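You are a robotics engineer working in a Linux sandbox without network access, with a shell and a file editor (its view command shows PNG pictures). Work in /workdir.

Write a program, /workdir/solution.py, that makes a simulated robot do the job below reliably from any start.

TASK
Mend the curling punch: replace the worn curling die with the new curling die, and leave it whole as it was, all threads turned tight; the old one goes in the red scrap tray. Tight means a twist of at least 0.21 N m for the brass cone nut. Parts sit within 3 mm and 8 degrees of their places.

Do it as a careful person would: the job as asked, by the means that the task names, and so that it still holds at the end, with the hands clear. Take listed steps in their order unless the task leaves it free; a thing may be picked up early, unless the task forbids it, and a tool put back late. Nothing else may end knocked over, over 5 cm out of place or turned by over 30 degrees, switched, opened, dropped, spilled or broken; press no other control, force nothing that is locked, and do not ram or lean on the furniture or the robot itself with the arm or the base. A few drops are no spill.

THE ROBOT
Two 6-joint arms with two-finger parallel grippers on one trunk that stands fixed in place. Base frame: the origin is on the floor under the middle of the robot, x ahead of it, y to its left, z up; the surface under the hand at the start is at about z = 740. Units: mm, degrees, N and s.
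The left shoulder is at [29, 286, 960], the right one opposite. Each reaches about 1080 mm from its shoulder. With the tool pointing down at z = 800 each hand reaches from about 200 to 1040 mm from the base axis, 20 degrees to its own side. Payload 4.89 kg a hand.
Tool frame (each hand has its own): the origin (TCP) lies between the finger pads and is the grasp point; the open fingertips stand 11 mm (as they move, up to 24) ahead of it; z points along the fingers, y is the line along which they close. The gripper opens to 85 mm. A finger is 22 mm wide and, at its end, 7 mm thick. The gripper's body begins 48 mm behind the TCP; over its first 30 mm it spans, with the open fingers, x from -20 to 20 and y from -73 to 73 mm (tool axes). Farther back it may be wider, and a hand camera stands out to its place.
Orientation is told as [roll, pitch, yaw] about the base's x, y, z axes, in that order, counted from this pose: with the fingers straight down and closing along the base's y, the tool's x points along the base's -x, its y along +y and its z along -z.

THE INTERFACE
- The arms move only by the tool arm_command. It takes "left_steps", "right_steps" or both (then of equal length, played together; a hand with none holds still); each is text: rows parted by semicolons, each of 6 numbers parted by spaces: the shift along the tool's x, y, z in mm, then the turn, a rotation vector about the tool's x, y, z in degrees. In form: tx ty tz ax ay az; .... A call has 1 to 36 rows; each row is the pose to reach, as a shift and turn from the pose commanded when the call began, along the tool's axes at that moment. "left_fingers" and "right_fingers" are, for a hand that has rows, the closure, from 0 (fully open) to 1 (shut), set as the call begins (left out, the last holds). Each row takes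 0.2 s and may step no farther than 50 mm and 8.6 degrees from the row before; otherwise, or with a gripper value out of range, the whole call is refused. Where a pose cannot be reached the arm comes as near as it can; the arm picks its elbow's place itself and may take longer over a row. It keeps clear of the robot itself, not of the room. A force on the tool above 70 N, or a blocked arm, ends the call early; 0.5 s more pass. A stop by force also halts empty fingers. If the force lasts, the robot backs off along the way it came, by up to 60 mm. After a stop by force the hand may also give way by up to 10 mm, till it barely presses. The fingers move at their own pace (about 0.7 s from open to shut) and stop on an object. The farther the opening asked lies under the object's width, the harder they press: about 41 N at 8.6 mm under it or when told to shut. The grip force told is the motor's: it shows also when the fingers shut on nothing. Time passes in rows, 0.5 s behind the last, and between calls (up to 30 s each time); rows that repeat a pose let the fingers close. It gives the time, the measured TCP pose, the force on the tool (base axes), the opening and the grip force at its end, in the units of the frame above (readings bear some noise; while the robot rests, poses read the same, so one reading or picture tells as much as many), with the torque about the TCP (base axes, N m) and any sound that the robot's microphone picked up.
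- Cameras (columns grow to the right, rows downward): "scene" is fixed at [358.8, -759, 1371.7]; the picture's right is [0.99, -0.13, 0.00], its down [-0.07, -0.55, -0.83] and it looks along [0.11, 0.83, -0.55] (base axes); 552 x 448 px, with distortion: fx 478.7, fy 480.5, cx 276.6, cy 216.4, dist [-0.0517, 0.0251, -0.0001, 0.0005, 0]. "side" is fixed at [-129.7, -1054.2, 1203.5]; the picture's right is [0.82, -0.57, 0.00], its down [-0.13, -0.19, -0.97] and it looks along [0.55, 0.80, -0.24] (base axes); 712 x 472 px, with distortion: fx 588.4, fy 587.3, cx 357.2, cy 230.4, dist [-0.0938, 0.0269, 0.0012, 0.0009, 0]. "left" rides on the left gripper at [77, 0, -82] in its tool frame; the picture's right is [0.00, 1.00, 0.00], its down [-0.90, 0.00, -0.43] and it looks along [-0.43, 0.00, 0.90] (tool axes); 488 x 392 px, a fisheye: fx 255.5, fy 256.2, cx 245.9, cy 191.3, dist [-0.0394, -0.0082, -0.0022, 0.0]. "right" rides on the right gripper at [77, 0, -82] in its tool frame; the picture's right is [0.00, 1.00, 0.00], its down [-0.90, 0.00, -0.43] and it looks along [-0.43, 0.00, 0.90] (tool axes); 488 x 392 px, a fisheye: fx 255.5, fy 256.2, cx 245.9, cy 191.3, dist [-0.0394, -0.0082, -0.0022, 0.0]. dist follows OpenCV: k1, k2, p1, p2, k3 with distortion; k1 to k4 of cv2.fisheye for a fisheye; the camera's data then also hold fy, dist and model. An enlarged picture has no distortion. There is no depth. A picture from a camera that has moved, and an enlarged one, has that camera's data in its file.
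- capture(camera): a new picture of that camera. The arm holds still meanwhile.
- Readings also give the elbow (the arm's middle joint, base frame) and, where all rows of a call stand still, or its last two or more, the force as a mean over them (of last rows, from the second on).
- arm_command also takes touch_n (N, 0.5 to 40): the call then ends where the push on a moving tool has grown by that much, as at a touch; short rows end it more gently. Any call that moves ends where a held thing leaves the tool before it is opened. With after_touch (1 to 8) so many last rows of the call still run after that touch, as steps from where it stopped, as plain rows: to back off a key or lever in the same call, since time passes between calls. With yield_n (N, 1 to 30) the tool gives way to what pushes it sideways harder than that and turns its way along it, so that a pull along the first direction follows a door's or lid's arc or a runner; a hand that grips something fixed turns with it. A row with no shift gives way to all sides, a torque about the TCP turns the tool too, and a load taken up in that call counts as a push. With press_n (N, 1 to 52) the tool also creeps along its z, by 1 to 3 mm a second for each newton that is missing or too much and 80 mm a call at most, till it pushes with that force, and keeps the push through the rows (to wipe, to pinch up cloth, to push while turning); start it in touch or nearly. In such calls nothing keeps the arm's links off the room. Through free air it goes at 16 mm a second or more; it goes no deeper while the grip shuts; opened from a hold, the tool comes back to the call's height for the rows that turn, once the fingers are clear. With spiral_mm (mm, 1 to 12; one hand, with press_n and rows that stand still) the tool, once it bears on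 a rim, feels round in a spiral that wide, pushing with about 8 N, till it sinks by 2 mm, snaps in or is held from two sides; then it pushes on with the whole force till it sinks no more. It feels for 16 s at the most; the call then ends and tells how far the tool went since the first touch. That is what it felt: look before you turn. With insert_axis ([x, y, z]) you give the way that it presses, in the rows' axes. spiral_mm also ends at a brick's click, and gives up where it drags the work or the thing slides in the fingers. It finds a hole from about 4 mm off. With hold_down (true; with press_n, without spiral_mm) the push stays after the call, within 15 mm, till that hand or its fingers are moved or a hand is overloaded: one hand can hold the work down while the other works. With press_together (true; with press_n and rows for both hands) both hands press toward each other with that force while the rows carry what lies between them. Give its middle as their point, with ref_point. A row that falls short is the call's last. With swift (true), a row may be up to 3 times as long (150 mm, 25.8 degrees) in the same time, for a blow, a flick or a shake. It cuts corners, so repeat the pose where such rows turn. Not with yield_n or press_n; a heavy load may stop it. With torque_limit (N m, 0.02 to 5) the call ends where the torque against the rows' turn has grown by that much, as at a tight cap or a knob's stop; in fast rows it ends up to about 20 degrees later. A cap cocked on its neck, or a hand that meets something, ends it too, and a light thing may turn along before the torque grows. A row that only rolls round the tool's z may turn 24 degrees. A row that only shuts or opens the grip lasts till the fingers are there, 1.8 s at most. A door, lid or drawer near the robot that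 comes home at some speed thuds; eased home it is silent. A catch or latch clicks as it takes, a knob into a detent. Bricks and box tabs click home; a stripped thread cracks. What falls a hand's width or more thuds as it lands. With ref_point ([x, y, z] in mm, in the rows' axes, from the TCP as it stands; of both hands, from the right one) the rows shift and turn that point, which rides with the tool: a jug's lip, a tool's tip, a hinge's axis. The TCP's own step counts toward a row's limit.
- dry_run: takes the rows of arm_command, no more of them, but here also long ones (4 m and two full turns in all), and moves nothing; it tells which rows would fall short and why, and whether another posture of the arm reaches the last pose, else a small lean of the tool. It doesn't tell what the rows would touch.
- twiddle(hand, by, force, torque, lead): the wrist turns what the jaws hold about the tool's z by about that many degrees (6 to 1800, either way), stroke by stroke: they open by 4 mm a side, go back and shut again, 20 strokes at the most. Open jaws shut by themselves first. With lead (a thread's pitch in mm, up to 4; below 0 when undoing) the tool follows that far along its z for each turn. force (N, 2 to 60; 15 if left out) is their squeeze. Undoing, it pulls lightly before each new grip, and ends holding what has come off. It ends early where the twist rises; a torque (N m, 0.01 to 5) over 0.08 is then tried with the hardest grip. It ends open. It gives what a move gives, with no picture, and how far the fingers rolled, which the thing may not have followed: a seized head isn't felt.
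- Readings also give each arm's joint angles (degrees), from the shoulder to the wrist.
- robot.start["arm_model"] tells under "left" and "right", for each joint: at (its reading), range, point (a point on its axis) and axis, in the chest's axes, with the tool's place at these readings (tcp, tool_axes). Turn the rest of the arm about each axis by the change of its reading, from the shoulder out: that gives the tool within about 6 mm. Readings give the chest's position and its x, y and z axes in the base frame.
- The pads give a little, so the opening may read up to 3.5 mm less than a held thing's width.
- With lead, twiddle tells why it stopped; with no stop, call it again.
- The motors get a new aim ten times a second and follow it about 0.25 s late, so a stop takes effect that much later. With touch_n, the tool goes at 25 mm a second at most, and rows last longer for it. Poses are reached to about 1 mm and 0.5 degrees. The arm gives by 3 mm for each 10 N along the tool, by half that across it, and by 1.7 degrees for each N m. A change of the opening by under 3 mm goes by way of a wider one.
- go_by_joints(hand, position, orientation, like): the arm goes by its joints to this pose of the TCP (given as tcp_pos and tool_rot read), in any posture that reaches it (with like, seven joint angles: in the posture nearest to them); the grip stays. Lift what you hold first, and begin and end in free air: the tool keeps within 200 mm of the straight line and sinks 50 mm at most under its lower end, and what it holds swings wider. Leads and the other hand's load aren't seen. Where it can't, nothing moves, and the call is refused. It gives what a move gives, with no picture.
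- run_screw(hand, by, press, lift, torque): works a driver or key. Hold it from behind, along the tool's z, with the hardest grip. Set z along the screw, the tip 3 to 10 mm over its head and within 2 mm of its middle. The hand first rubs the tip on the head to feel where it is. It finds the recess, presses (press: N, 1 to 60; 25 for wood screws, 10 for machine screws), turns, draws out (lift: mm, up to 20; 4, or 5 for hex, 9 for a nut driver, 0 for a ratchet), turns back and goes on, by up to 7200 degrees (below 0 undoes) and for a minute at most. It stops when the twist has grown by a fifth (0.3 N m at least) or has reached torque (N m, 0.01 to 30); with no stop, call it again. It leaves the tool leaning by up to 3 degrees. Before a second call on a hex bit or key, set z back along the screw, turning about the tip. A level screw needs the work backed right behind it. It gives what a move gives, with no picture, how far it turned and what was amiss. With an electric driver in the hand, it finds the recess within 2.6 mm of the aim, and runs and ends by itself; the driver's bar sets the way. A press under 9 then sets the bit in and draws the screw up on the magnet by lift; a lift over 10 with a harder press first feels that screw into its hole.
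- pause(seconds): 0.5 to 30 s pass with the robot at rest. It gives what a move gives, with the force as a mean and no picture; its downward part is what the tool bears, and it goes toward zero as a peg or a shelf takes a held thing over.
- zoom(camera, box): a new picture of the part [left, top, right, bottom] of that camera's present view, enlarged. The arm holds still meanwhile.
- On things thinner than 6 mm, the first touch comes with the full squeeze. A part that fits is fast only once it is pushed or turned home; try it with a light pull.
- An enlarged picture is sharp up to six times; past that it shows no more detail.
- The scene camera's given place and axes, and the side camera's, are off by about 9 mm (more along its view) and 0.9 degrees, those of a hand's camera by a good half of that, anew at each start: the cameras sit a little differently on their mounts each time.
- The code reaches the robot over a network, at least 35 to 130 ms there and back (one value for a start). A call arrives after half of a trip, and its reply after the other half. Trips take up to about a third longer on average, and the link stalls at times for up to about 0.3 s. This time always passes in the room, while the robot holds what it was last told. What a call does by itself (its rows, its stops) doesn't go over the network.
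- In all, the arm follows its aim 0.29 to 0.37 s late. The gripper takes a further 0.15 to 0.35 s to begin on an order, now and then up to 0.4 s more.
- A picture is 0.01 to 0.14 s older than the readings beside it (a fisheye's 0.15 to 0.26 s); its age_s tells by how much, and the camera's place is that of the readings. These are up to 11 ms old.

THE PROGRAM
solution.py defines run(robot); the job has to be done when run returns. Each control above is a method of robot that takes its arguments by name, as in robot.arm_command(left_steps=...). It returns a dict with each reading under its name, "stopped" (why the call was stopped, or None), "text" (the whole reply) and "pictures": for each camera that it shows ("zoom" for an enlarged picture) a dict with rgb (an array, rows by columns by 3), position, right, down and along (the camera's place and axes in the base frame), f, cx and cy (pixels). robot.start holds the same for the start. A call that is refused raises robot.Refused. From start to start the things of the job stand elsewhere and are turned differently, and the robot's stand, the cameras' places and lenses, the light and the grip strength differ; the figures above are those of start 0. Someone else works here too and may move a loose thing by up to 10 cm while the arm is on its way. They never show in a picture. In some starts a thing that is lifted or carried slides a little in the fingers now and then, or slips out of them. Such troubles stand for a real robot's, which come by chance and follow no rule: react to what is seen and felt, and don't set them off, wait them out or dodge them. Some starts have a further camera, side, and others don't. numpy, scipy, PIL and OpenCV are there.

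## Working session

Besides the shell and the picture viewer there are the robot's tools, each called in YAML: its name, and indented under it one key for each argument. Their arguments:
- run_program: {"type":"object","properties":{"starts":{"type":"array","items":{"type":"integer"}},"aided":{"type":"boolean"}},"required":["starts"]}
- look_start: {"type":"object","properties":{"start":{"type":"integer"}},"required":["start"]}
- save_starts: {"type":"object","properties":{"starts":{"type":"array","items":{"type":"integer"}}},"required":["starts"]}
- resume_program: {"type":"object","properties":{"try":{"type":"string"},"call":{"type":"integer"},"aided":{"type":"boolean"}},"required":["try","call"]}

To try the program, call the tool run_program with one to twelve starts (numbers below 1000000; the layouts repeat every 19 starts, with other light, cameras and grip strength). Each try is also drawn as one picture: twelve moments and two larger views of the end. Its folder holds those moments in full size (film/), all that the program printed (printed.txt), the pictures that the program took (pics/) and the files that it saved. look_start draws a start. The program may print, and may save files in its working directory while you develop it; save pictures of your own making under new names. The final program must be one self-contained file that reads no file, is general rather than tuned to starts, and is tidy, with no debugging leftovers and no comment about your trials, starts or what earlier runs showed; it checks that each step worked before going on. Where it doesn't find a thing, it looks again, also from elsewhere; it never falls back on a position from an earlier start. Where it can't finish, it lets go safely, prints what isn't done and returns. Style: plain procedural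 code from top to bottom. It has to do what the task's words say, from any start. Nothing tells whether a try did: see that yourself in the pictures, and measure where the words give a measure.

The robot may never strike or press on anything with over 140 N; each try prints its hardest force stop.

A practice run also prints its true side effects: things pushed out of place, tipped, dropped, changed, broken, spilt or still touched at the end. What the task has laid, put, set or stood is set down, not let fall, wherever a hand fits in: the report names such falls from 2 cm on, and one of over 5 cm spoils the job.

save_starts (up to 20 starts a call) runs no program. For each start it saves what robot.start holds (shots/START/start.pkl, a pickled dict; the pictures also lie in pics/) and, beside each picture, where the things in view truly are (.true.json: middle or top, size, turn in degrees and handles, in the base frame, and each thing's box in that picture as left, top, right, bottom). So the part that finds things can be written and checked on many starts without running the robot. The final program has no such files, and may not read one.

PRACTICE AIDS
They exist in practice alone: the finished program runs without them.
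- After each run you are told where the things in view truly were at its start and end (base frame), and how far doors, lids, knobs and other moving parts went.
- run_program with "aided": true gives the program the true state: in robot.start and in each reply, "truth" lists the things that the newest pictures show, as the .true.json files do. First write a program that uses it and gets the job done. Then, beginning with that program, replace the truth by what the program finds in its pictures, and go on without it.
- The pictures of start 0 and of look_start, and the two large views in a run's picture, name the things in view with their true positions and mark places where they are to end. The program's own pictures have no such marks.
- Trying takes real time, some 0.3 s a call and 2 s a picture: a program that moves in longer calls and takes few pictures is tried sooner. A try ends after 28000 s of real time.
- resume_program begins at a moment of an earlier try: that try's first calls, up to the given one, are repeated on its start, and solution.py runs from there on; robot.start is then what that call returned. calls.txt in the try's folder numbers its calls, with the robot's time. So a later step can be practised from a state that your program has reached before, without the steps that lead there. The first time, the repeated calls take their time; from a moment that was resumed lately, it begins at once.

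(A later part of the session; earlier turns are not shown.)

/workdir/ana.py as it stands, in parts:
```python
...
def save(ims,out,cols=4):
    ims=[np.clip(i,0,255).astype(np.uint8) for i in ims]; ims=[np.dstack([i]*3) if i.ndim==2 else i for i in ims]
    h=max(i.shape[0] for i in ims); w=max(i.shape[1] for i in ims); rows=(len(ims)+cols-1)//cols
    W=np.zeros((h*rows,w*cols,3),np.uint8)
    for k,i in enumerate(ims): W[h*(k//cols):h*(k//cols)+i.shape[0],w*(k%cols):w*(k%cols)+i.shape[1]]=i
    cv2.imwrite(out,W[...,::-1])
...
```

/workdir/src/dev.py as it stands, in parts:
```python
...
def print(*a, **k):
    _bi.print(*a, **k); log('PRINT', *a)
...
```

```bash
cd /workdir && python3 - <<'E'
import glob,re,numpy as np
for f in sorted(glob.glob('runs/0*/log.txt')):
    L=[l for l in open(f) if re.match(r'#\d+ roll<tighten_nut',l)]
    if not L: continue
    t=[eval(re.search(r' T=(\[.*?\])',l).group(1))[2] for l in L]; g=re.search(r' g=([\d.]+)',L[-1]).group(1)
    print(f[5:16],g,len(t),' '.join('%.2f'%x for x in t))
E
grep 'roll<tighten_nut' runs/045_start79/log.txt | head -3 | cut -c1-330
```

```text
017_start0/ 41.0 23 -0.14 0.14 0.21 0.19 0.08 0.17 0.13 0.10 0.15 0.22 0.30 0.22 0.18 0.20 0.27 0.27 0.31 0.26 0.16 0.16 0.15 0.23 0.34
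017_start19 34.0 26 -0.17 0.12 0.19 0.21 0.16 0.17 0.26 0.17 0.21 0.15 0.14 0.22 0.15 0.23 0.26 0.20 0.23 0.28 0.27 0.28 0.22 0.29 0.32 0.22 0.24 0.37
017_start21 38.8 14 -0.12 0.19 0.24 0.20 0.15 0.24 0.18 0.25 0.20 0.25 0.11 0.25 0.19 0.34
017_start23 42.9 50 -0.15 0.16 0.16 0.15 0.16 0.10 0.15 0.25 0.21 0.20 0.21 0.23 0.16 0.25 0.29 0.13 0.26 0.28 0.28 0.27 0.29 0.30 0.25 0.38 -0.16 0.13 0.13 0.16 0.18 0.12 0.17 0.17 0.25 0.20 0.25 0.22 0.25 0.26 0.26 0.25 0.25 0.29 0.27 0.29 0.26 0.32 0.26 0.23 0.09 0.33
018_start32 38.9 52 -0.18 0.24 0.21 0.24 0.23 0.15 0.19 0.35 0.33 0.34 0.29 0.34 0.28 0.27 0.22 0.10 0.15 0.21 0.37 0.20 0.33 0.29 0.24 0.08 0.20 0.38 -0.35 0.15 0.03 0.22 0.26 0.43 0.30 0.29 0.17 0.18 0.20 0.31 0.32 0.42 0.40 0.21 0.19 0.17 0.12 0.21 0.17 0.31 0.36 0.28 0.26 0.03
018_start33 36.0 156 -0.21 0.23 0.22 0.20 0.31 0.29 0.37 0.35 0.18 0.41 0.45 0.33 0.27 0.24 0.25 0.09 0.09 0.18 0.34 0.32 0.29 0.10 0.19 0.21 0.18 0.26 -0.32 0.33 0.39 0.38 0.36 0.30 0.26 0.24 0.14 0.30 0.32 0.31 0.34 0.35 0.29 0.29 0.19 0.18 0.15 0.29 0.39 0.40 0.23 0.19 0.22 0.15 -0.34 0.20 0.11 0.18 0.35 0.25 0.35 0.29 0.27 0.16 0.16 0.11 0.38 0.36 0.38 0.28 0.28 0.24 0.21 0.14 0.22 0.28 0.41 0.31 0.23 0.09 -0.11 0.37 0.28 0.28 0.23 0.08 0.17 0.24 0.33 0.44 0.31 0.30 0.27 0.14 0.16 0.28 0.32 0.42 0.39 0.23 0.22 0.18 0.13 0.16 0.17 0.36 -0.21 0.43 0.26 0.34 0.32 0.25 0.18 0.12 0.15 0.25 0.19 0.34 0.27 0.26 0.21 0.14 0.30 0.32 0.43 0.32 0.36 0.23 0.19 0.14 0.16 0.29 -0.35 0.30 0.33 0.46 0.38 0.33 0.26 0.21 0.08 0.23 0.33 0.46 0.36 0.27 0.24 0.20 0.14 0.36 0.36 0.38 0.41 0.32 0.25 0.19 0.15 0.20
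018_start35 43.3 26 -0.22 0.11 0.24 0.29 0.32 0.31 0.31 0.32 0.24 0.21 0.15 0.24 0.34 0.30 0.30 0.39 0.42 0.46 0.42 0.37 0.36 0.32 0.27 0.12 0.22 0.31
018_start36 31.0 52 -0.18 0.17 0.18 0.26 0.23 0.34 0.31 0.31 0.31 0.25 0.15 0.27 0.29 0.35 0.48 0.29 0.45 0.51 0.58 0.45 0.55 0.36 0.39 0.27 0.28 0.20 -0.29 0.40 0.38 0.36 0.24 0.28 0.14 0.24 0.36 0.51 0.45 0.42 0.34 0.27 0.26 0.19 0.25 0.31 0.38 0.36 0.43 0.35 0.34 0.24 0.21 0.41
018_start37 35.3 26 -0.13 0.11 0.19 0.21 0.25 0.29 0.40 0.43 0.41 0.46 0.50 0.42 0.51 0.38 0.27 0.30 0.24 0.16 0.27 0.36 0.39 0.30 0.41 0.33 0.22 0.13
018_start38 37.3 26 -0.19 0.13 0.24 0.23 0.24 0.28 0.26 0.15 0.23 0.15 0.15 0.25 0.19 0.39 0.45 0.36 0.45 0.52 0.52 0.44 0.38 0.32 0.28 0.19 0.11 0.21
020_start36 31.1 29 -0.22 0.20 0.15 0.19 0.24 0.30 0.26 0.23 0.20 0.16 0.20 0.28 0.38 0.38 0.35 -0.18 0.20 0.19 0.22 0.22 0.25 0.34 0.26 0.32 0.36 0.30 0.35 0.39 0.43
020_start37 35.5 24 -0.05 0.20 0.17 0.15 0.21 0.23 0.25 0.32 0.34 0.38 0.34 -0.12 0.19 0.19 0.17 0.23 0.22 0.30 0.28 0.32 0.33 0.27 0.42 0.43
021_start34 34.7 6 -0.11 0.27 0.26 0.33 0.45 0.37
021_start39 41.4 24 -0.18 0.23 0.22 0.19 0.24 0.26 0.19 0.23 0.20 0.26 0.29 0.27 0.24 0.36 0.32 0.34 0.26 0.44 0.20 0.19 0.19 0.06 0.18 0.16
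021_start40 33.0 14 -0.20 0.22 0.23 0.19 0.32 0.27 0.12 0.31 0.24 0.14 0.17 0.24 0.37 0.47
021_start41 33.9 16 -0.16 0.21 0.26 0.26 0.29 0.27 0.29 0.18 0.21 0.12 0.16 0.23 0.27 0.36 0.38 0.38
021_start42 40.4 18 -0.16 0.20 0.22 0.22 0.28 0.25 0.26 0.31 0.37 0.33 0.32 0.15 0.23 0.27 0.16 0.46 0.32 0.42
021_start43 36.9 12 -0.14 0.17 0.23 0.18 0.31 0.31 0.25 0.24 0.28 0.32 0.37 0.38
021_start44 37.5 12 -0.16 0.18 0.25 0.22 0.24 0.33 0.30 0.27 0.17 0.42 0.27 0.44
024_start31 44.6 16 -0.22 0.19 0.21 0.27 0.27 0.29 0.32 0.40 0.28 0.26 0.20 0.32 0.34 0.28 0.36 0.51
024_start45 36.0 14 -0.14 0.20 0.19 0.21 0.19 0.22 0.19 0.08 0.23 0.28 0.32 0.35 0.29 0.46
024_start46 34.6 17 -0.10 0.16 0.21 0.24 0.28 0.33 0.26 0.32 0.30 0.16 0.23 0.14 0.17 0.30 0.40 0.31 0.47
024_start47 36.4 14 -0.19 0.16 0.23 0.26 0.25 0.20 0.19 0.19 0.26 0.25 0.31 0.31 0.34 0.43
024_start48 41.0 14 -0.18 0.20 0.23 0.32 0.24 0.30 0.21 0.15 0.23 0.30 0.25 0.35 0.36 0.34
024_start49 34.1 9 -0.18 0.17 0.20 0.22 0.28 0.26 0.39 0.32 0.36
024_start50 32.9 16 -0.19 0.24 0.18 0.27 0.20 0.32 0.34 0.32 0.28 0.19 0.20 0.20 0.22 0.37 0.41 0.34
024_start51 39.1 9 -0.18 0.20 0.26 0.26 0.18 0.13 0.29 0.40 0.41
045_start79 38.8 9 -0.21 0.22 0.26 0.22 0.36 0.25 0.32 0.40 0.46
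045_start85 32.7 14 -0.18 0.20 0.13 0.22 0.24 0.27 0.23 0.25 0.17 0.24 0.27 0.30 0.42 0.44
#297 roll<tighten_nut<screw_nut_on<put_nut_on t=597.2 p=[434.9, -39.7, 879.6] r=[-0.1, 0.1, 85.0] F=[1.5, 0.7, 0.0] T=[-0.05, 0.02, -0.21] w=30.7 g=38.8 stopped in row 12 (right hand): the torque grew by the amount asked
#298 roll<tighten_nut<screw_nut_on<put_nut_on t=598.4 p=[434.9, -39.7, 879.6] r=[-0.1, 0.1, 82.7] F=[0.2, 0.6, -0.1] T=[-0.06, 0.06, 0.22] w=30.7 g=38.6 
#299 roll<tighten_nut<screw_nut_on<put_nut_on t=599.5 p=[434.9, -39.6, 879.6] r=[-0.1, 0.1, 79.8] F=[0.7, -0.7, 0.8] T=[-0.09, 0.04, 0.26] w=30.7 g=38.5 
```

run_program:
  starts: [88,89,90,91,92,93,94,95,96,97,98,99]

```text
start 88: the program ran to its end; ended at 599 s after 316 calls; force stops 0; side effects: none; picture: runs/046_start88/film.png
truly, at the start (base frame, mm): new curling die middle [408.0, -23.0, 748.0], turned -43.0 degrees; nylon pilot cone middle [485.0, -90.0, 835.0], turned -90.0 degrees; brass cone nut middle [485.0, -90.0, 861.0], turned -90.0 degrees; worn curling die middle [485.0, -90.0, 810.0], turned -90.0 degrees; red scrap tray top [528.0, -215.0, 744.0], turned -76.0 degrees; five-cup stack middle [700.0, -480.0, 773.0], turned -140.0 degrees; five-cup stack middle [670.0, -575.0, 773.0], turned -70.0 degrees; five-cup stack middle [805.0, -470.0, 773.0], turned -90.0 degrees; five-cup stack middle [775.0, -565.0, 773.0], turned -15.0 degrees; red scrap tray middle [528.0, -215.0, 751.0], turned -76.0 degrees; curling punch leaflet middle [756.0, 25.0, 873.0], turned -77.0 degrees; brass ejector middle [579.0, 295.0, 774.0], turned -90.0 degrees
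truly, at the end (base frame, mm): new curling die middle [485.0, -90.0, 810.0], turned -31.0 degrees; nylon pilot cone middle [485.0, -90.0, 835.0], turned -92.0 degrees; brass cone nut middle [485.0, -90.0, 861.0], turned 96.0 degrees; worn curling die middle [529.0, -217.0, 752.0], turned -120.0 degrees; red scrap tray top [528.0, -215.0, 744.0], turned -76.0 degrees; nylon cup mould middle [595.0, 475.0, 764.0], turned -90.0 degrees; red scrap tray middle [528.0, -215.0, 751.0], turned -76.0 degrees; curling punch leaflet middle [756.0, 25.0, 873.0], turned -77.0 degrees; nylon cup mould middle [595.0, 378.0, 764.0], turned -90.0 degrees; brass ejector middle [579.0, 295.0, 774.0], turned -90.0 degrees; nylon cup mould middle [692.0, 475.0, 764.0], turned -90.0 degrees; brass ejector middle [637.0, 295.0, 774.0], turned -90.0 degrees
The punch is mended; the nut bore a twist of 0.38 N m.

start 89: the program ran to its end; ended at 731 s after 385 calls; force stops 0; side effects: none; picture: runs/046_start89/film.png
truly, at the start (base frame, mm): new curling die middle [261.0, 23.0, 748.0], turned -36.0 degrees; nylon pilot cone middle [385.0, 10.0, 835.0], turned -90.0 degrees; brass cone nut middle [385.0, 10.0, 861.0], turned -90.0 degrees; worn curling die middle [385.0, 10.0, 810.0], turned -90.0 degrees; red scrap tray top [317.0, -104.0, 744.0], turned -71.0 degrees; five-cup stack middle [600.0, -380.0, 773.0], turned -140.0 degrees; five-cup stack middle [705.0, -370.0, 773.0], turned -90.0 degrees; five-cup stack middle [675.0, -465.0, 773.0], turned -15.0 degrees; five-cup stack middle [570.0, -475.0, 773.0], turned -70.0 degrees; curling punch leaflet middle [586.0, 120.0, 873.0], turned -84.0 degrees; brass ejector middle [595.0, 395.0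, 774.0], turned -90.0 degrees; brass ejector middle [537.0, 395.0, 774.0], turned -90.0 degrees; brass ejector middle [653.0, 395.0, 774.0], turned -90.0 degrees; brass ejector middle [479.0, 395.0, 774.0], turned -90.0 degrees; brass ejector middle [711.0, 395.0, 774.0], turned -90.0 degrees; sleeving leaflet middle [874.0, -615.0, 873.0], turned -90.0 degrees
truly, at the end (base frame, mm): new curling die middle [385.0, 10.0, 810.0], turned -30.0 degrees; nylon pilot cone middle [385.0, 10.0, 835.0], turned -112.0 degrees; brass cone nut middle [385.0, 10.0, 861.0], turned 36.0 degrees; worn curling die middle [317.0, -104.0, 752.0], turned -121.0 degrees; red scrap tray top [317.0, -104.0, 744.0], turned -71.0 degrees; five-cup stack middle [570.0, -475.0, 773.0], turned -70.0 degrees; curling punch leaflet middle [586.0, 120.0, 873.0], turned -84.0 degrees; five-cup stack middle [600.0, -380.0, 773.0], turned -140.0 degrees; red scrap tray middle [317.0, -104.0, 751.0], turned -71.0 degrees; five-cup stack middle [675.0, -465.0, 773.0], turned -15.0 degrees
Trying again: the pilot cone slipped out of the fingers.
Trying again: the brass cone nut slipped out of the fingers.
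The punch is mended; the nut bore a twist of 0.37 N m.

start 90: the program ran to its end; ended at 638 s after 340 calls; force stops 0; side effects: none; picture: runs/046_start90/film.png
truly, at the start (base frame, mm): new curling die middle [407.0, 174.0, 748.0], turned 23.0 degrees; nylon pilot cone middle [535.0, 110.0, 835.0], turned -90.0 degrees; brass cone nut middle [535.0, 110.0, 861.0], turned -90.0 degrees; worn curling die middle [535.0, 110.0, 810.0], turned -90.0 degrees; red scrap tray top [445.0, 37.0, 744.0], turned -113.0 degrees; red scrap tray middle [445.0, 37.0, 751.0], turned -113.0 degrees; curling punch leaflet middle [767.0, 174.0, 873.0], turned -84.0 degrees; five-cup stack middle [750.0, -280.0, 773.0], turned -140.0 degrees; brass ejector middle [629.0, 495.0, 774.0], turned -90.0 degrees; brass ejector middle [687.0, 495.0, 774.0], turned -90.0 degrees
truly, at the end (base frame, mm): new curling die middle [535.0, 110.0, 810.0], turned 29.0 degrees; nylon pilot cone middle [535.0, 110.0, 835.0], turned -77.0 degrees; brass cone nut middle [535.0, 110.0, 861.0], turned 113.0 degrees; worn curling die middle [445.0, 38.0, 752.0], turned -156.0 degrees; red scrap tray top [445.0, 37.0, 744.0], turned -113.0 degrees; curling punch leaflet middle [767.0, 174.0, 873.0], turned -84.0 degrees; red scrap tray middle [445.0, 37.0, 751.0], turned -113.0 degrees
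The punch is mended; the nut bore a twist of 0.33 N m.

start 91: the program ran to its end; ended at 592 s after 315 calls; force stops 0; side effects: none; picture: runs/046_start91/film.png
truly, at the start (base frame, mm): new curling die middle [316.0, 135.0, 748.0], turned 111.0 degrees; nylon pilot cone middle [385.0, 60.0, 835.0], turned -90.0 degrees; brass cone nut middle [385.0, 60.0, 861.0], turned -90.0 degrees; worn curling die middle [385.0, 60.0, 810.0], turned -90.0 degrees; red scrap tray top [297.0, -56.0, 744.0], turned -70.0 degrees; five-cup stack middle [600.0, -330.0, 773.0], turned -140.0 degrees; curling punch leaflet middle [643.0, 102.0, 873.0], turned -88.0 degrees; brass ejector middle [479.0, 445.0, 774.0], turned -90.0 degrees; brass ejector middle [537.0, 445.0, 774.0], turned -90.0 degrees; five-cup stack middle [705.0, -320.0, 773.0], turned -90.0 degrees; brass ejector middle [595.0, 445.0, 774.0], turned -90.0 degrees; five-cup stack middle [570.0, -425.0, 773.0], turned -70.0 degrees; brass ejector middle [653.0, 445.0, 774.0], turned -90.0 degrees; five-cup stack middle [675.0, -415.0, 773.0], turned -15.0 degrees; red scrap tray middle [297.0, -56.0, 751.0], turned -70.0 degrees; nylon cup mould middle [495.0, 528.0, 764.0], turned -90.0 degrees
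truly, at the end (base frame, mm): new curling die middle [385.0, 60.0, 810.0], turned 90.0 degrees; nylon pilot cone middle [385.0, 60.0, 835.0], turned -90.0 degrees; brass cone nut middle [385.0, 60.0, 861.0], turned 98.0 degrees; worn curling die middle [297.0, -58.0, 752.0], turned -114.0 degrees; red scrap tray top [297.0, -56.0, 744.0], turned -70.0 degrees; five-cup stack middle [570.0, -425.0, 773.0], turned -70.0 degrees; curling punch leaflet middle [643.0, 102.0, 873.0], turned -88.0 degrees; red scrap tray middle [297.0, -56.0, 751.0], turned -70.0 degrees; five-cup stack middle [600.0, -330.0, 773.0], turned -140.0 degrees; five-cup stack middle [675.0, -415.0, 773.0], turned -15.0 degrees
The punch is mended; the nut bore a twist of 0.40 N m.

start 92: the program ran to its end; ended at 618 s after 331 calls; force stops 0; side effects: none; picture: runs/046_start92/film.png
truly, at the start (base frame, mm): new curling die middle [277.0, -16.0, 748.0], turned 37.0 degrees; nylon pilot cone middle [385.0, -40.0, 835.0], turned -90.0 degrees; brass cone nut middle [385.0, -40.0, 861.0], turned -90.0 degrees; worn curling die middle [385.0, -40.0, 810.0], turned -90.0 degrees; red scrap tray top [357.0, 98.0, 744.0], turned -100.0 degrees; brass ejector middle [595.0, 345.0, 774.0], turned -90.0 degrees; brass ejector middle [653.0, 345.0, 774.0], turned -90.0 degrees; brass ejector middle [537.0, 345.0, 774.0], turned -90.0 degrees; brass ejector middle [711.0, 345.0, 774.0], turned -90.0 degrees; curling punch leaflet middle [618.0, 74.0, 873.0], turned -83.0 degrees; brass ejector middle [479.0, 345.0, 774.0], turned -90.0 degrees; nylon cup mould middle [592.0, 428.0, 764.0], turned -90.0 degrees; blue clamp bell middle [695.0, 424.0, 765.0],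 turned -90.0 degrees; nylon cup mould middle [495.0, 428.0, 764.0], turned -90.0 degrees; five-cup stack middle [705.0, -420.0, 773.0], turned -90.0 degrees; five-cup stack middle [600.0, -430.0, 773.0], turned -140.0 degrees
truly, at the end (base frame, mm): new curling die middle [385.0, -40.0, 810.0], turned 30.0 degrees; nylon pilot cone middle [385.0, -40.0, 835.0], turned -103.0 degrees; brass cone nut middle [385.0, -40.0, 861.0], turned 48.0 degrees; worn curling die middle [356.0, 96.0, 752.0], turned -151.0 degrees; red scrap tray top [357.0, 98.0, 744.0], turned -100.0 degrees; nylon cup mould middle [495.0, 525.0, 764.0], turned -90.0 degrees; brass ejector middle [479.0, 345.0, 774.0], turned -90.0 degrees; nylon cup mould middle [495.0, 428.0, 764.0], turned -90.0 degrees; brass ejector middle [537.0, 345.0, 774.0], turned -90.0 degrees; nylon cup mould middle [592.0, 525.0, 764.0], turned -90.0 degrees; curling punch leaflet middle [618.0, 74.0, 873.0], turned -83.0 degrees; nylon cup mould middle [592.0, 428.0, 764.0], turned -90.0 degrees; brass ejector middle [595.0, 345.0, 774.0], turned -90.0 degrees; red scrap tray middle [357.0, 98.0, 751.0], turned -100.0 degrees; brass ejector middle [653.0, 345.0, 774.0], turned -90.0 degrees; nylon cup mould middle [689.0, 525.0, 764.0], turned -90.0 degrees
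Trying again: the worn die slipped out of the fingers.
The punch is mended; the nut bore a twist of 0.37 N m.

start 93: the program ran to its end; ended at 635 s after 324 calls; force stops 0; side effects: none; picture: runs/046_start93/film.png
truly, at the start (base frame, mm): new curling die middle [461.0, 149.0, 748.0], turned -130.0 degrees; nylon pilot cone middle [435.0, 10.0, 835.0], turned -90.0 degrees; brass cone nut middle [435.0, 10.0, 861.0], turned -90.0 degrees; worn curling die middle [435.0, 10.0, 810.0], turned -90.0 degrees; red scrap tray top [414.0, -121.0, 744.0], turned -100.0 degrees; curling punch leaflet middle [636.0, 72.0, 873.0], turned -95.0 degrees; five-cup stack middle [650.0, -380.0, 773.0], turned -140.0 degrees; brass ejector middle [587.0, 395.0, 774.0], turned -90.0 degrees; brass ejector middle [529.0, 395.0, 774.0], turned -90.0 degrees; brass ejector middle [645.0, 395.0, 774.0], turned -90.0 degrees; five-cup stack middle [755.0, -370.0, 773.0], turned -90.0 degrees; brass ejector middle [703.0, 395.0, 774.0], turned -90.0 degrees; five-cup stack middle [620.0, -475.0, 773.0], turned -70.0 degrees; brass ejector middle [761.0, 395.0, 774.0], turned -90.0 degrees; five-cup stack middle [725.0, -465.0, 773.0], turned -15.0 degrees; red scrap tray middle [414.0, -121.0, 751.0], turned -100.0 degrees
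truly, at the end (base frame, mm): new curling die middle [435.0, 10.0, 810.0], turned -90.0 degrees; nylon pilot cone middle [435.0, 10.0, 835.0], turned -60.0 degrees; brass cone nut middle [435.0, 10.0, 861.0], turned 85.0 degrees; worn curling die middle [414.0, -122.0, 752.0], turned -144.0 degrees; red scrap tray top [415.0, -121.0, 744.0], turned -100.0 degrees; curling punch leaflet middle [636.0, 72.0, 873.0], turned -95.0 degrees; five-cup stack middle [620.0, -475.0, 773.0], turned -70.0 degrees; red scrap tray middle [415.0, -121.0, 751.0], turned -100.0 degrees; five-cup stack middle [650.0, -380.0, 773.0], turned -140.0 degrees; five-cup stack middle [725.0, -465.0, 773.0], turned -15.0 degrees
The punch is mended; the nut bore a twist of 0.37 N m.

start 94: the program ran to its end; ended at 580 s after 312 calls; force stops 0; side effects: none; picture: runs/046_start94/film.png
truly, at the start (base frame, mm): new curling die middle [385.0, 159.0, 748.0], turned 111.0 degrees; nylon pilot cone middle [385.0, 10.0, 835.0], turned -90.0 degrees; brass cone nut middle [385.0, 10.0, 861.0], turned -90.0 degrees; worn curling die middle [385.0, 10.0, 810.0], turned -90.0 degrees; red scrap tray top [301.0, -118.0, 744.0], turned -111.0 degrees; brass ejector middle [537.0, 395.0, 774.0], turned -90.0 degrees; brass ejector middle [595.0, 395.0, 774.0], turned -90.0 degrees; brass ejector middle [479.0, 395.0, 774.0], turned -90.0 degrees; brass ejector middle [653.0, 395.0, 774.0], turned -90.0 degrees; brass ejector middle [711.0, 395.0, 774.0], turned -90.0 degrees; curling punch leaflet middle [581.0, 88.0, 873.0], turned -97.0 degrees; nylon cup mould middle [592.0, 478.0, 764.0], turned -90.0 degrees; nylon cup mould middle [495.0, 478.0, 764.0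], turned -90.0 degrees; blue clamp bell middle [695.0, 474.0, 765.0], turned -90.0 degrees; five-cup stack middle [600.0, -380.0, 773.0], turned -140.0 degrees; nylon cup mould middle [592.0, 575.0, 764.0], turned -90.0 degrees
truly, at the end (base frame, mm): new curling die middle [385.0, 10.0, 810.0], turned 89.0 degrees; nylon pilot cone middle [385.0, 10.0, 835.0], turned -77.0 degrees; brass cone nut middle [385.0, 10.0, 861.0], turned 89.0 degrees; worn curling die middle [302.0, -119.0, 752.0], turned -66.0 degrees; red scrap tray top [301.0, -118.0, 744.0], turned -111.0 degrees; curling punch leaflet middle [581.0, 88.0, 873.0], turned -97.0 degrees; five-cup stack middle [570.0, -475.0, 773.0], turned -70.0 degrees; five-cup stack middle [600.0, -380.0, 773.0], turned -140.0 degrees; red scrap tray middle [301.0, -118.0, 751.0], turned -111.0 degrees; five-cup stack middle [675.0, -465.0, 773.0], turned -15.0 degrees
The punch is mended; the nut bore a twist of 0.38 N m.

start 95: the program ran to its end; ended at 582 s after 314 calls; force stops 0; side effects: none; picture: runs/046_start95/film.png
truly, at the start (base frame, mm): new curling die middle [467.0, 134.0, 748.0], turned 66.0 degrees; nylon pilot cone middle [485.0, -90.0, 835.0], turned -90.0 degrees; brass cone nut middle [485.0, -90.0, 861.0], turned -90.0 degrees; worn curling die middle [485.0, -90.0, 810.0], turned -90.0 degrees; red scrap tray top [397.0, -187.0, 744.0], turned -59.0 degrees; brass ejector middle [579.0, 295.0, 774.0], turned -90.0 degrees; brass ejector middle [637.0, 295.0, 774.0], turned -90.0 degrees; brass ejector middle [695.0, 295.0, 774.0], turned -90.0 degrees; five-cup stack middle [700.0, -480.0, 773.0], turned -140.0 degrees; curling punch leaflet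 middle [780.0, -32.0, 873.0], turned -81.0 degrees; brass ejector middle [753.0, 295.0, 774.0], turned -90.0 degrees; nylon cup mould middle [595.0, 378.0, 764.0], turned -90.0 degrees; five-cup stack middle [805.0, -470.0, 773.0], turned -90.0 degrees; five-cup stack middle [670.0, -575.0, 773.0], turned -70.0 degrees; brass ejector middle [811.0, 295.0, 774.0], turned -90.0 degrees; nylon cup mould middle [692.0, 378.0, 764.0], turned -90.0 degrees
truly, at the end (base frame, mm): new curling die middle [485.0, -90.0, 810.0], turned 89.0 degrees; nylon pilot cone middle [485.0, -90.0, 835.0], turned -107.0 degrees; brass cone nut middle [485.0, -90.0, 861.0], turned 57.0 degrees; worn curling die middle [397.0, -188.0, 752.0], turned -105.0 degrees; red scrap tray top [397.0, -187.0, 744.0], turned -59.0 degrees; nylon cup mould middle [595.0, 475.0, 764.0], turned -90.0 degrees; red scrap tray middle [397.0, -187.0, 751.0], turned -59.0 degrees; nylon cup mould middle [595.0, 378.0, 764.0], turned -90.0 degrees; curling punch leaflet middle [780.0, -32.0, 873.0], turned -81.0 degrees; brass ejector middle [579.0, 295.0, 774.0], turned -90.0 degrees; nylon cup mould middle [692.0, 475.0, 764.0], turned -90.0 degrees; brass ejector middle [637.0, 295.0, 774.0], turned -90.0 degrees
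The punch is mended; the nut bore a twist of 0.36 N m.

start 96: the program ran to its end; ended at 597 s after 313 calls; force stops 0; side effects: none; picture: runs/046_start96/film.png
truly, at the start (base frame, mm): new curling die middle [413.0, 49.0, 748.0], turned -65.0 degrees; nylon pilot cone middle [385.0, -90.0, 835.0], turned -90.0 degrees; brass cone nut middle [385.0, -90.0, 861.0], turned -90.0 degrees; worn curling die middle [385.0, -90.0, 810.0], turned -90.0 degrees; red scrap tray top [383.0, -218.0, 744.0], turned -75.0 degrees; five-cup stack middle [600.0, -480.0, 773.0], turned -140.0 degrees; curling punch leaflet middle [650.0, -49.0, 873.0], turned -98.0 degrees; five-cup stack middle [570.0, -575.0, 773.0], turned -70.0 degrees; five-cup stack middle [705.0, -470.0, 773.0], turned -90.0 degrees; brass ejector middle [479.0, 295.0, 774.0], turned -90.0 degrees; brass ejector middle [537.0, 295.0, 774.0], turned -90.0 degrees; red scrap tray middle [383.0, -218.0, 751.0], turned -75.0 degrees; five-cup stack middle [675.0, -565.0, 773.0], turned -15.0 degrees; brass ejector middle [595.0, 295.0, 774.0], turned -90.0 degrees
truly, at the end (base frame, mm): new curling die middle [385.0, -90.0, 810.0], turned -90.0 degrees; nylon pilot cone middle [385.0, -90.0, 835.0], turned -106.0 degrees; brass cone nut middle [385.0, -90.0, 861.0], turned 96.0 degrees; worn curling die middle [383.0, -218.0, 752.0], turned -120.0 degrees; red scrap tray top [383.0, -218.0, 744.0], turned -75.0 degrees; nylon cup mould middle [495.0, 475.0, 764.0], turned -90.0 degrees; nylon cup mould middle [592.0, 475.0, 764.0], turned -90.0 degrees; nylon cup mould middle [495.0, 378.0, 764.0], turned -90.0 degrees; curling punch leaflet middle [650.0, -49.0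, 873.0], turned -98.0 degrees; red scrap tray middle [383.0, -218.0, 751.0], turned -75.0 degrees; brass ejector middle [479.0, 295.0, 774.0], turned -90.0 degrees; brass ejector middle [537.0, 295.0, 774.0], turned -90.0 degrees; nylon cup mould middle [592.0, 378.0, 764.0], turned -90.0 degrees; brass ejector middle [595.0, 295.0, 774.0], turned -90.0 degrees; nylon cup mould middle [689.0, 475.0, 764.0], turned -90.0 degrees
The punch is mended; the nut bore a twist of 0.41 N m.

start 97: the program ran to its end; ended at 632 s after 312 calls; force stops 0; side effects: none; picture: runs/046_start97/film.png
truly, at the start (base frame, mm): new curling die middle [313.0, 177.0, 748.0], turned 102.0 degrees; nylon pilot cone middle [385.0, 60.0, 835.0], turned -90.0 degrees; brass cone nut middle [385.0, 60.0, 861.0], turned -90.0 degrees; worn curling die middle [385.0, 60.0, 810.0], turned -90.0 degrees; red scrap tray top [418.0, -40.0, 744.0], turned -106.0 degrees; brass ejector middle [653.0, 445.0, 774.0], turned -90.0 degrees; brass ejector middle [595.0, 445.0, 774.0], turned -90.0 degrees; brass ejector middle [711.0, 445.0, 774.0], turned -90.0 degrees; brass ejector middle [537.0, 445.0, 774.0], turned -90.0 degrees; brass ejector middle [479.0, 445.0, 774.0], turned -90.0 degrees; blue clamp bell middle [695.0, 524.0, 765.0], turned -90.0 degrees; nylon cup mould middle [592.0, 528.0, 764.0], turned -90.0 degrees; curling punch leaflet middle [635.0, 153.0, 873.0], turned -98.0 degrees; nylon cup mould middle [495.0, 528.0, 764.0], turned -90.0 degrees; five-cup stack middle [600.0, -330.0, 773.0], turned -140.0 degrees; red scrap tray middle [418.0, -40.0, 751.0], turned -106.0 degrees
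truly, at the end (base frame, mm): new curling die middle [385.0, 60.0, 810.0], turned 89.0 degrees; nylon pilot cone middle [385.0, 60.0, 835.0], turned -71.0 degrees; brass cone nut middle [385.0, 60.0, 861.0], turned 145.0 degrees; worn curling die middle [419.0, -38.0, 752.0], turned -60.0 degrees; red scrap tray top [418.0, -40.0, 744.0], turned -106.0 degrees; five-cup stack middle [570.0, -425.0, 773.0], turned -70.0 degrees; red scrap tray middle [418.0, -40.0, 751.0], turned -106.0 degrees; curling punch leaflet middle [635.0, 153.0, 873.0], turned -98.0 degrees; five-cup stack middle [600.0, -330.0, 773.0], turned -140.0 degrees; five-cup stack middle [675.0, -415.0, 773.0], turned -15.0 degrees
Trying again: the worn die slipped out of the fingers.
The punch is mended; the nut bore a twist of 0.36 N m.

start 98: the program ran to its end; ended at 668 s after 333 calls; force stops 0; side effects: none; picture: runs/046_start98/film.png
truly, at the start (base frame, mm): new curling die middle [432.0, 70.0, 748.0], turned -169.0 degrees; nylon pilot cone middle [435.0, -40.0, 835.0], turned -90.0 degrees; brass cone nut middle [435.0, -40.0, 861.0], turned -90.0 degrees; worn curling die middle [435.0, -40.0, 810.0], turned -90.0 degrees; red scrap tray top [438.0, -169.0, 744.0], turned -87.0 degrees; curling punch leaflet middle [662.0, 15.0, 873.0], turned -86.0 degrees; red scrap tray middle [438.0, -169.0, 751.0], turned -87.0 degrees; five-cup stack middle [650.0, -430.0, 773.0], turned -140.0 degrees; brass ejector middle [529.0, 345.0, 774.0], turned -90.0 degrees; brass ejector middle [587.0, 345.0, 774.0], turned -90.0 degrees; brass ejector middle [645.0, 345.0, 774.0], turned -90.0 degrees; five-cup stack middle [620.0, -525.0, 773.0], turned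 -70.0 degrees; five-cup stack middle [755.0, -420.0, 773.0], turned -90.0 degrees; brass ejector middle [703.0, 345.0, 774.0], turned -90.0 degrees
truly, at the end (base frame, mm): new curling die middle [435.0, -40.0, 810.0], turned -150.0 degrees; nylon pilot cone middle [435.0, -40.0, 835.0], turned -129.0 degrees; brass cone nut middle [435.0, -40.0, 861.0], turned 107.0 degrees; worn curling die middle [438.0, -168.0, 752.0], turned -40.0 degrees; red scrap tray top [438.0, -169.0, 744.0], turned -87.0 degrees; curling punch leaflet middle [662.0, 15.0, 873.0], turned -86.0 degrees; nylon cup mould middle [545.0, 525.0, 764.0], turned -90.0 degrees; brass ejector middle [529.0, 345.0, 774.0], turned -90.0 degrees; nylon cup mould middle [545.0, 428.0, 764.0], turned -90.0 degrees; brass ejector middle [587.0, 345.0, 774.0], turned -90.0 degrees; red scrap tray middle [438.0, -169.0, 751.0], turned -87.0 degrees; nylon cup mould middle [642.0, 525.0, 764.0], turned -90.0 degrees; nylon cup mould middle [642.0, 428.0, 764.0], turned -90.0 degrees; brass ejector middle [645.0, 345.0, 774.0], turned -90.0 degrees
Trying again: the pilot cone slipped out of the fingers.
The punch is mended; the nut bore a twist of 0.36 N m.

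start 99: the program ran to its end; ended at 572 s after 313 calls; force stops 0; side effects: none; picture: runs/046_start99/film.png
truly, at the start (base frame, mm): new curling die middle [872.0, 95.0, 748.0], turned 146.0 degrees; nylon pilot cone middle [668.0, -18.0, 835.0], turned -135.0 degrees; brass cone nut middle [668.0, -18.0, 861.0], turned -135.0 degrees; worn curling die middle [668.0, -18.0, 810.0], turned -135.0 degrees; red scrap tray top [626.0, -151.0, 744.0], turned -153.0 degrees; five-cup stack middle [544.0, -446.0, 773.0], turned 175.0 degrees; five-cup stack middle [626.0, -513.0, 773.0], turned -135.0 degrees; red scrap tray middle [626.0, -151.0, 751.0], turned -153.0 degrees; five-cup stack middle [456.0, -492.0, 773.0], turned -115.0 degrees; curling punch leaflet middle [890.0, -201.0, 873.0], turned -129.0 degrees; five-cup stack middle [537.0, -559.0, 773.0], turned -60.0 degrees
truly, at the end (base frame, mm): new curling die middle [668.0, -18.0, 810.0], turned 163.0 degrees; nylon pilot cone middle [668.0, -18.0, 835.0], turned -152.0 degrees; brass cone nut middle [668.0, -18.0, 861.0], turned 62.0 degrees; worn curling die middle [626.0, -152.0, 752.0], turned -153.0 degrees; red scrap tray top [626.0, -151.0, 744.0], turned -153.0 degrees; five-cup stack middle [456.0, -492.0, 773.0], turned -115.0 degrees; five-cup stack middle [537.0, -559.0, 773.0], turned -60.0 degrees; five-cup stack middle [544.0, -446.0, 773.0], turned 175.0 degrees; five-cup stack middle [626.0, -513.0, 773.0], turned -135.0 degrees; red scrap tray middle [626.0, -151.0, 751.0], turned -153.0 degrees; curling punch leaflet middle [890.0, -201.0, 873.0], turned -129.0 degrees; sleeving leaflet middle [572.0, -805.0, 873.0], turned -135.0 degrees
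The punch is mended; the nut bore a twist of 0.39 N m.
```

```bash
cd /workdir && cmp solution.py runs/046_start99/solution.py && echo "solution.py is the tried file"; cat runs/04[236]_*/printed.txt | grep -c slipped; grep -l slipped runs/04[236]_*/printed.txt | wc -l; cat runs/04[236]_*/printed.txt | grep -v 'slipped' | sed 's/[0-9.]* N m//' | sort | uniq -c; cat runs/04[236]_*/printed.txt | grep -o '0\.[0-9]*' | sort | sed -n '1p;$p'; python3 - <<'E'
import glob
from PIL import Image, ImageDraw
m=Image.new('RGB',(1500,1000))
for i,d in enumerate(sorted(glob.glob('runs/046_*'))):
    zs=sorted(glob.glob(d+'/pics/*_zoom.png')); ws=sorted(f for f in glob.glob(d+'/pics/*.png') if 'left' in f or 'right' in f)
    w=Image.open(ws[-1]).convert('RGB').crop((130,20,330,220)).resize((250,250)); z=Image.open(zs[-1]).convert('RGB').resize((250,250))
    ImageDraw.Draw(w).text((3,3),d[-7:],fill=(255,255,0))
    m.paste(w,(i%3*500,i//3*250)); m.paste(z,(i%3*500+250,i//3*250))
m.save('pics/m.png')
E
```

```text
solution.py is the tried file
17
8
     36 The punch is mended; the nut bore a twist of .
0.32
0.42
```

View /workdir/pics/m.png

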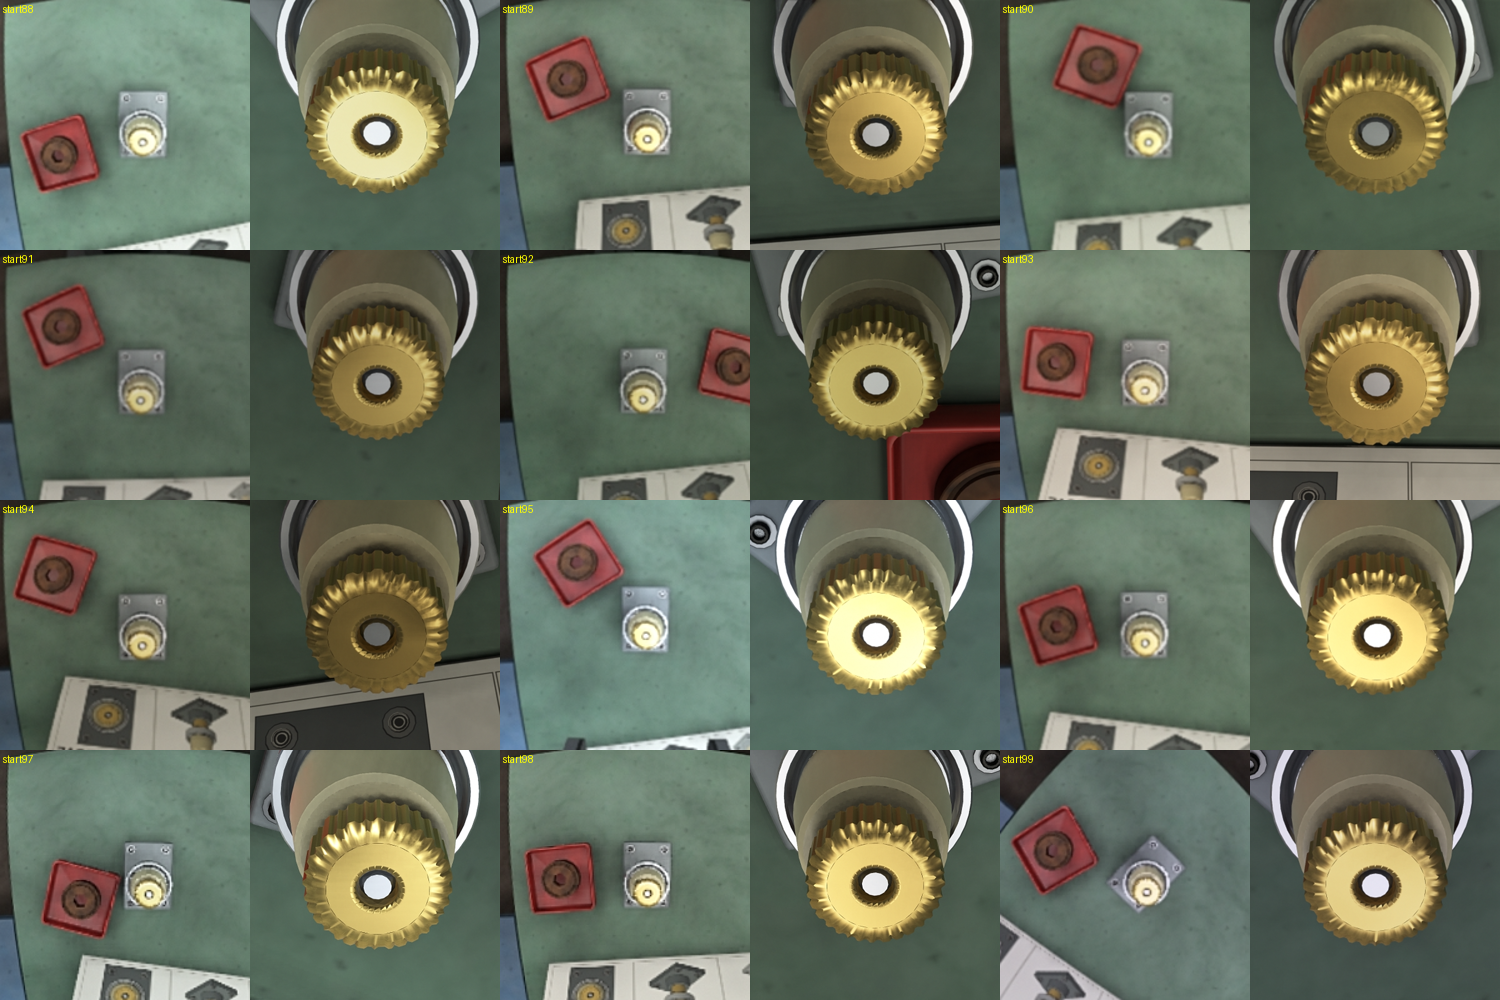

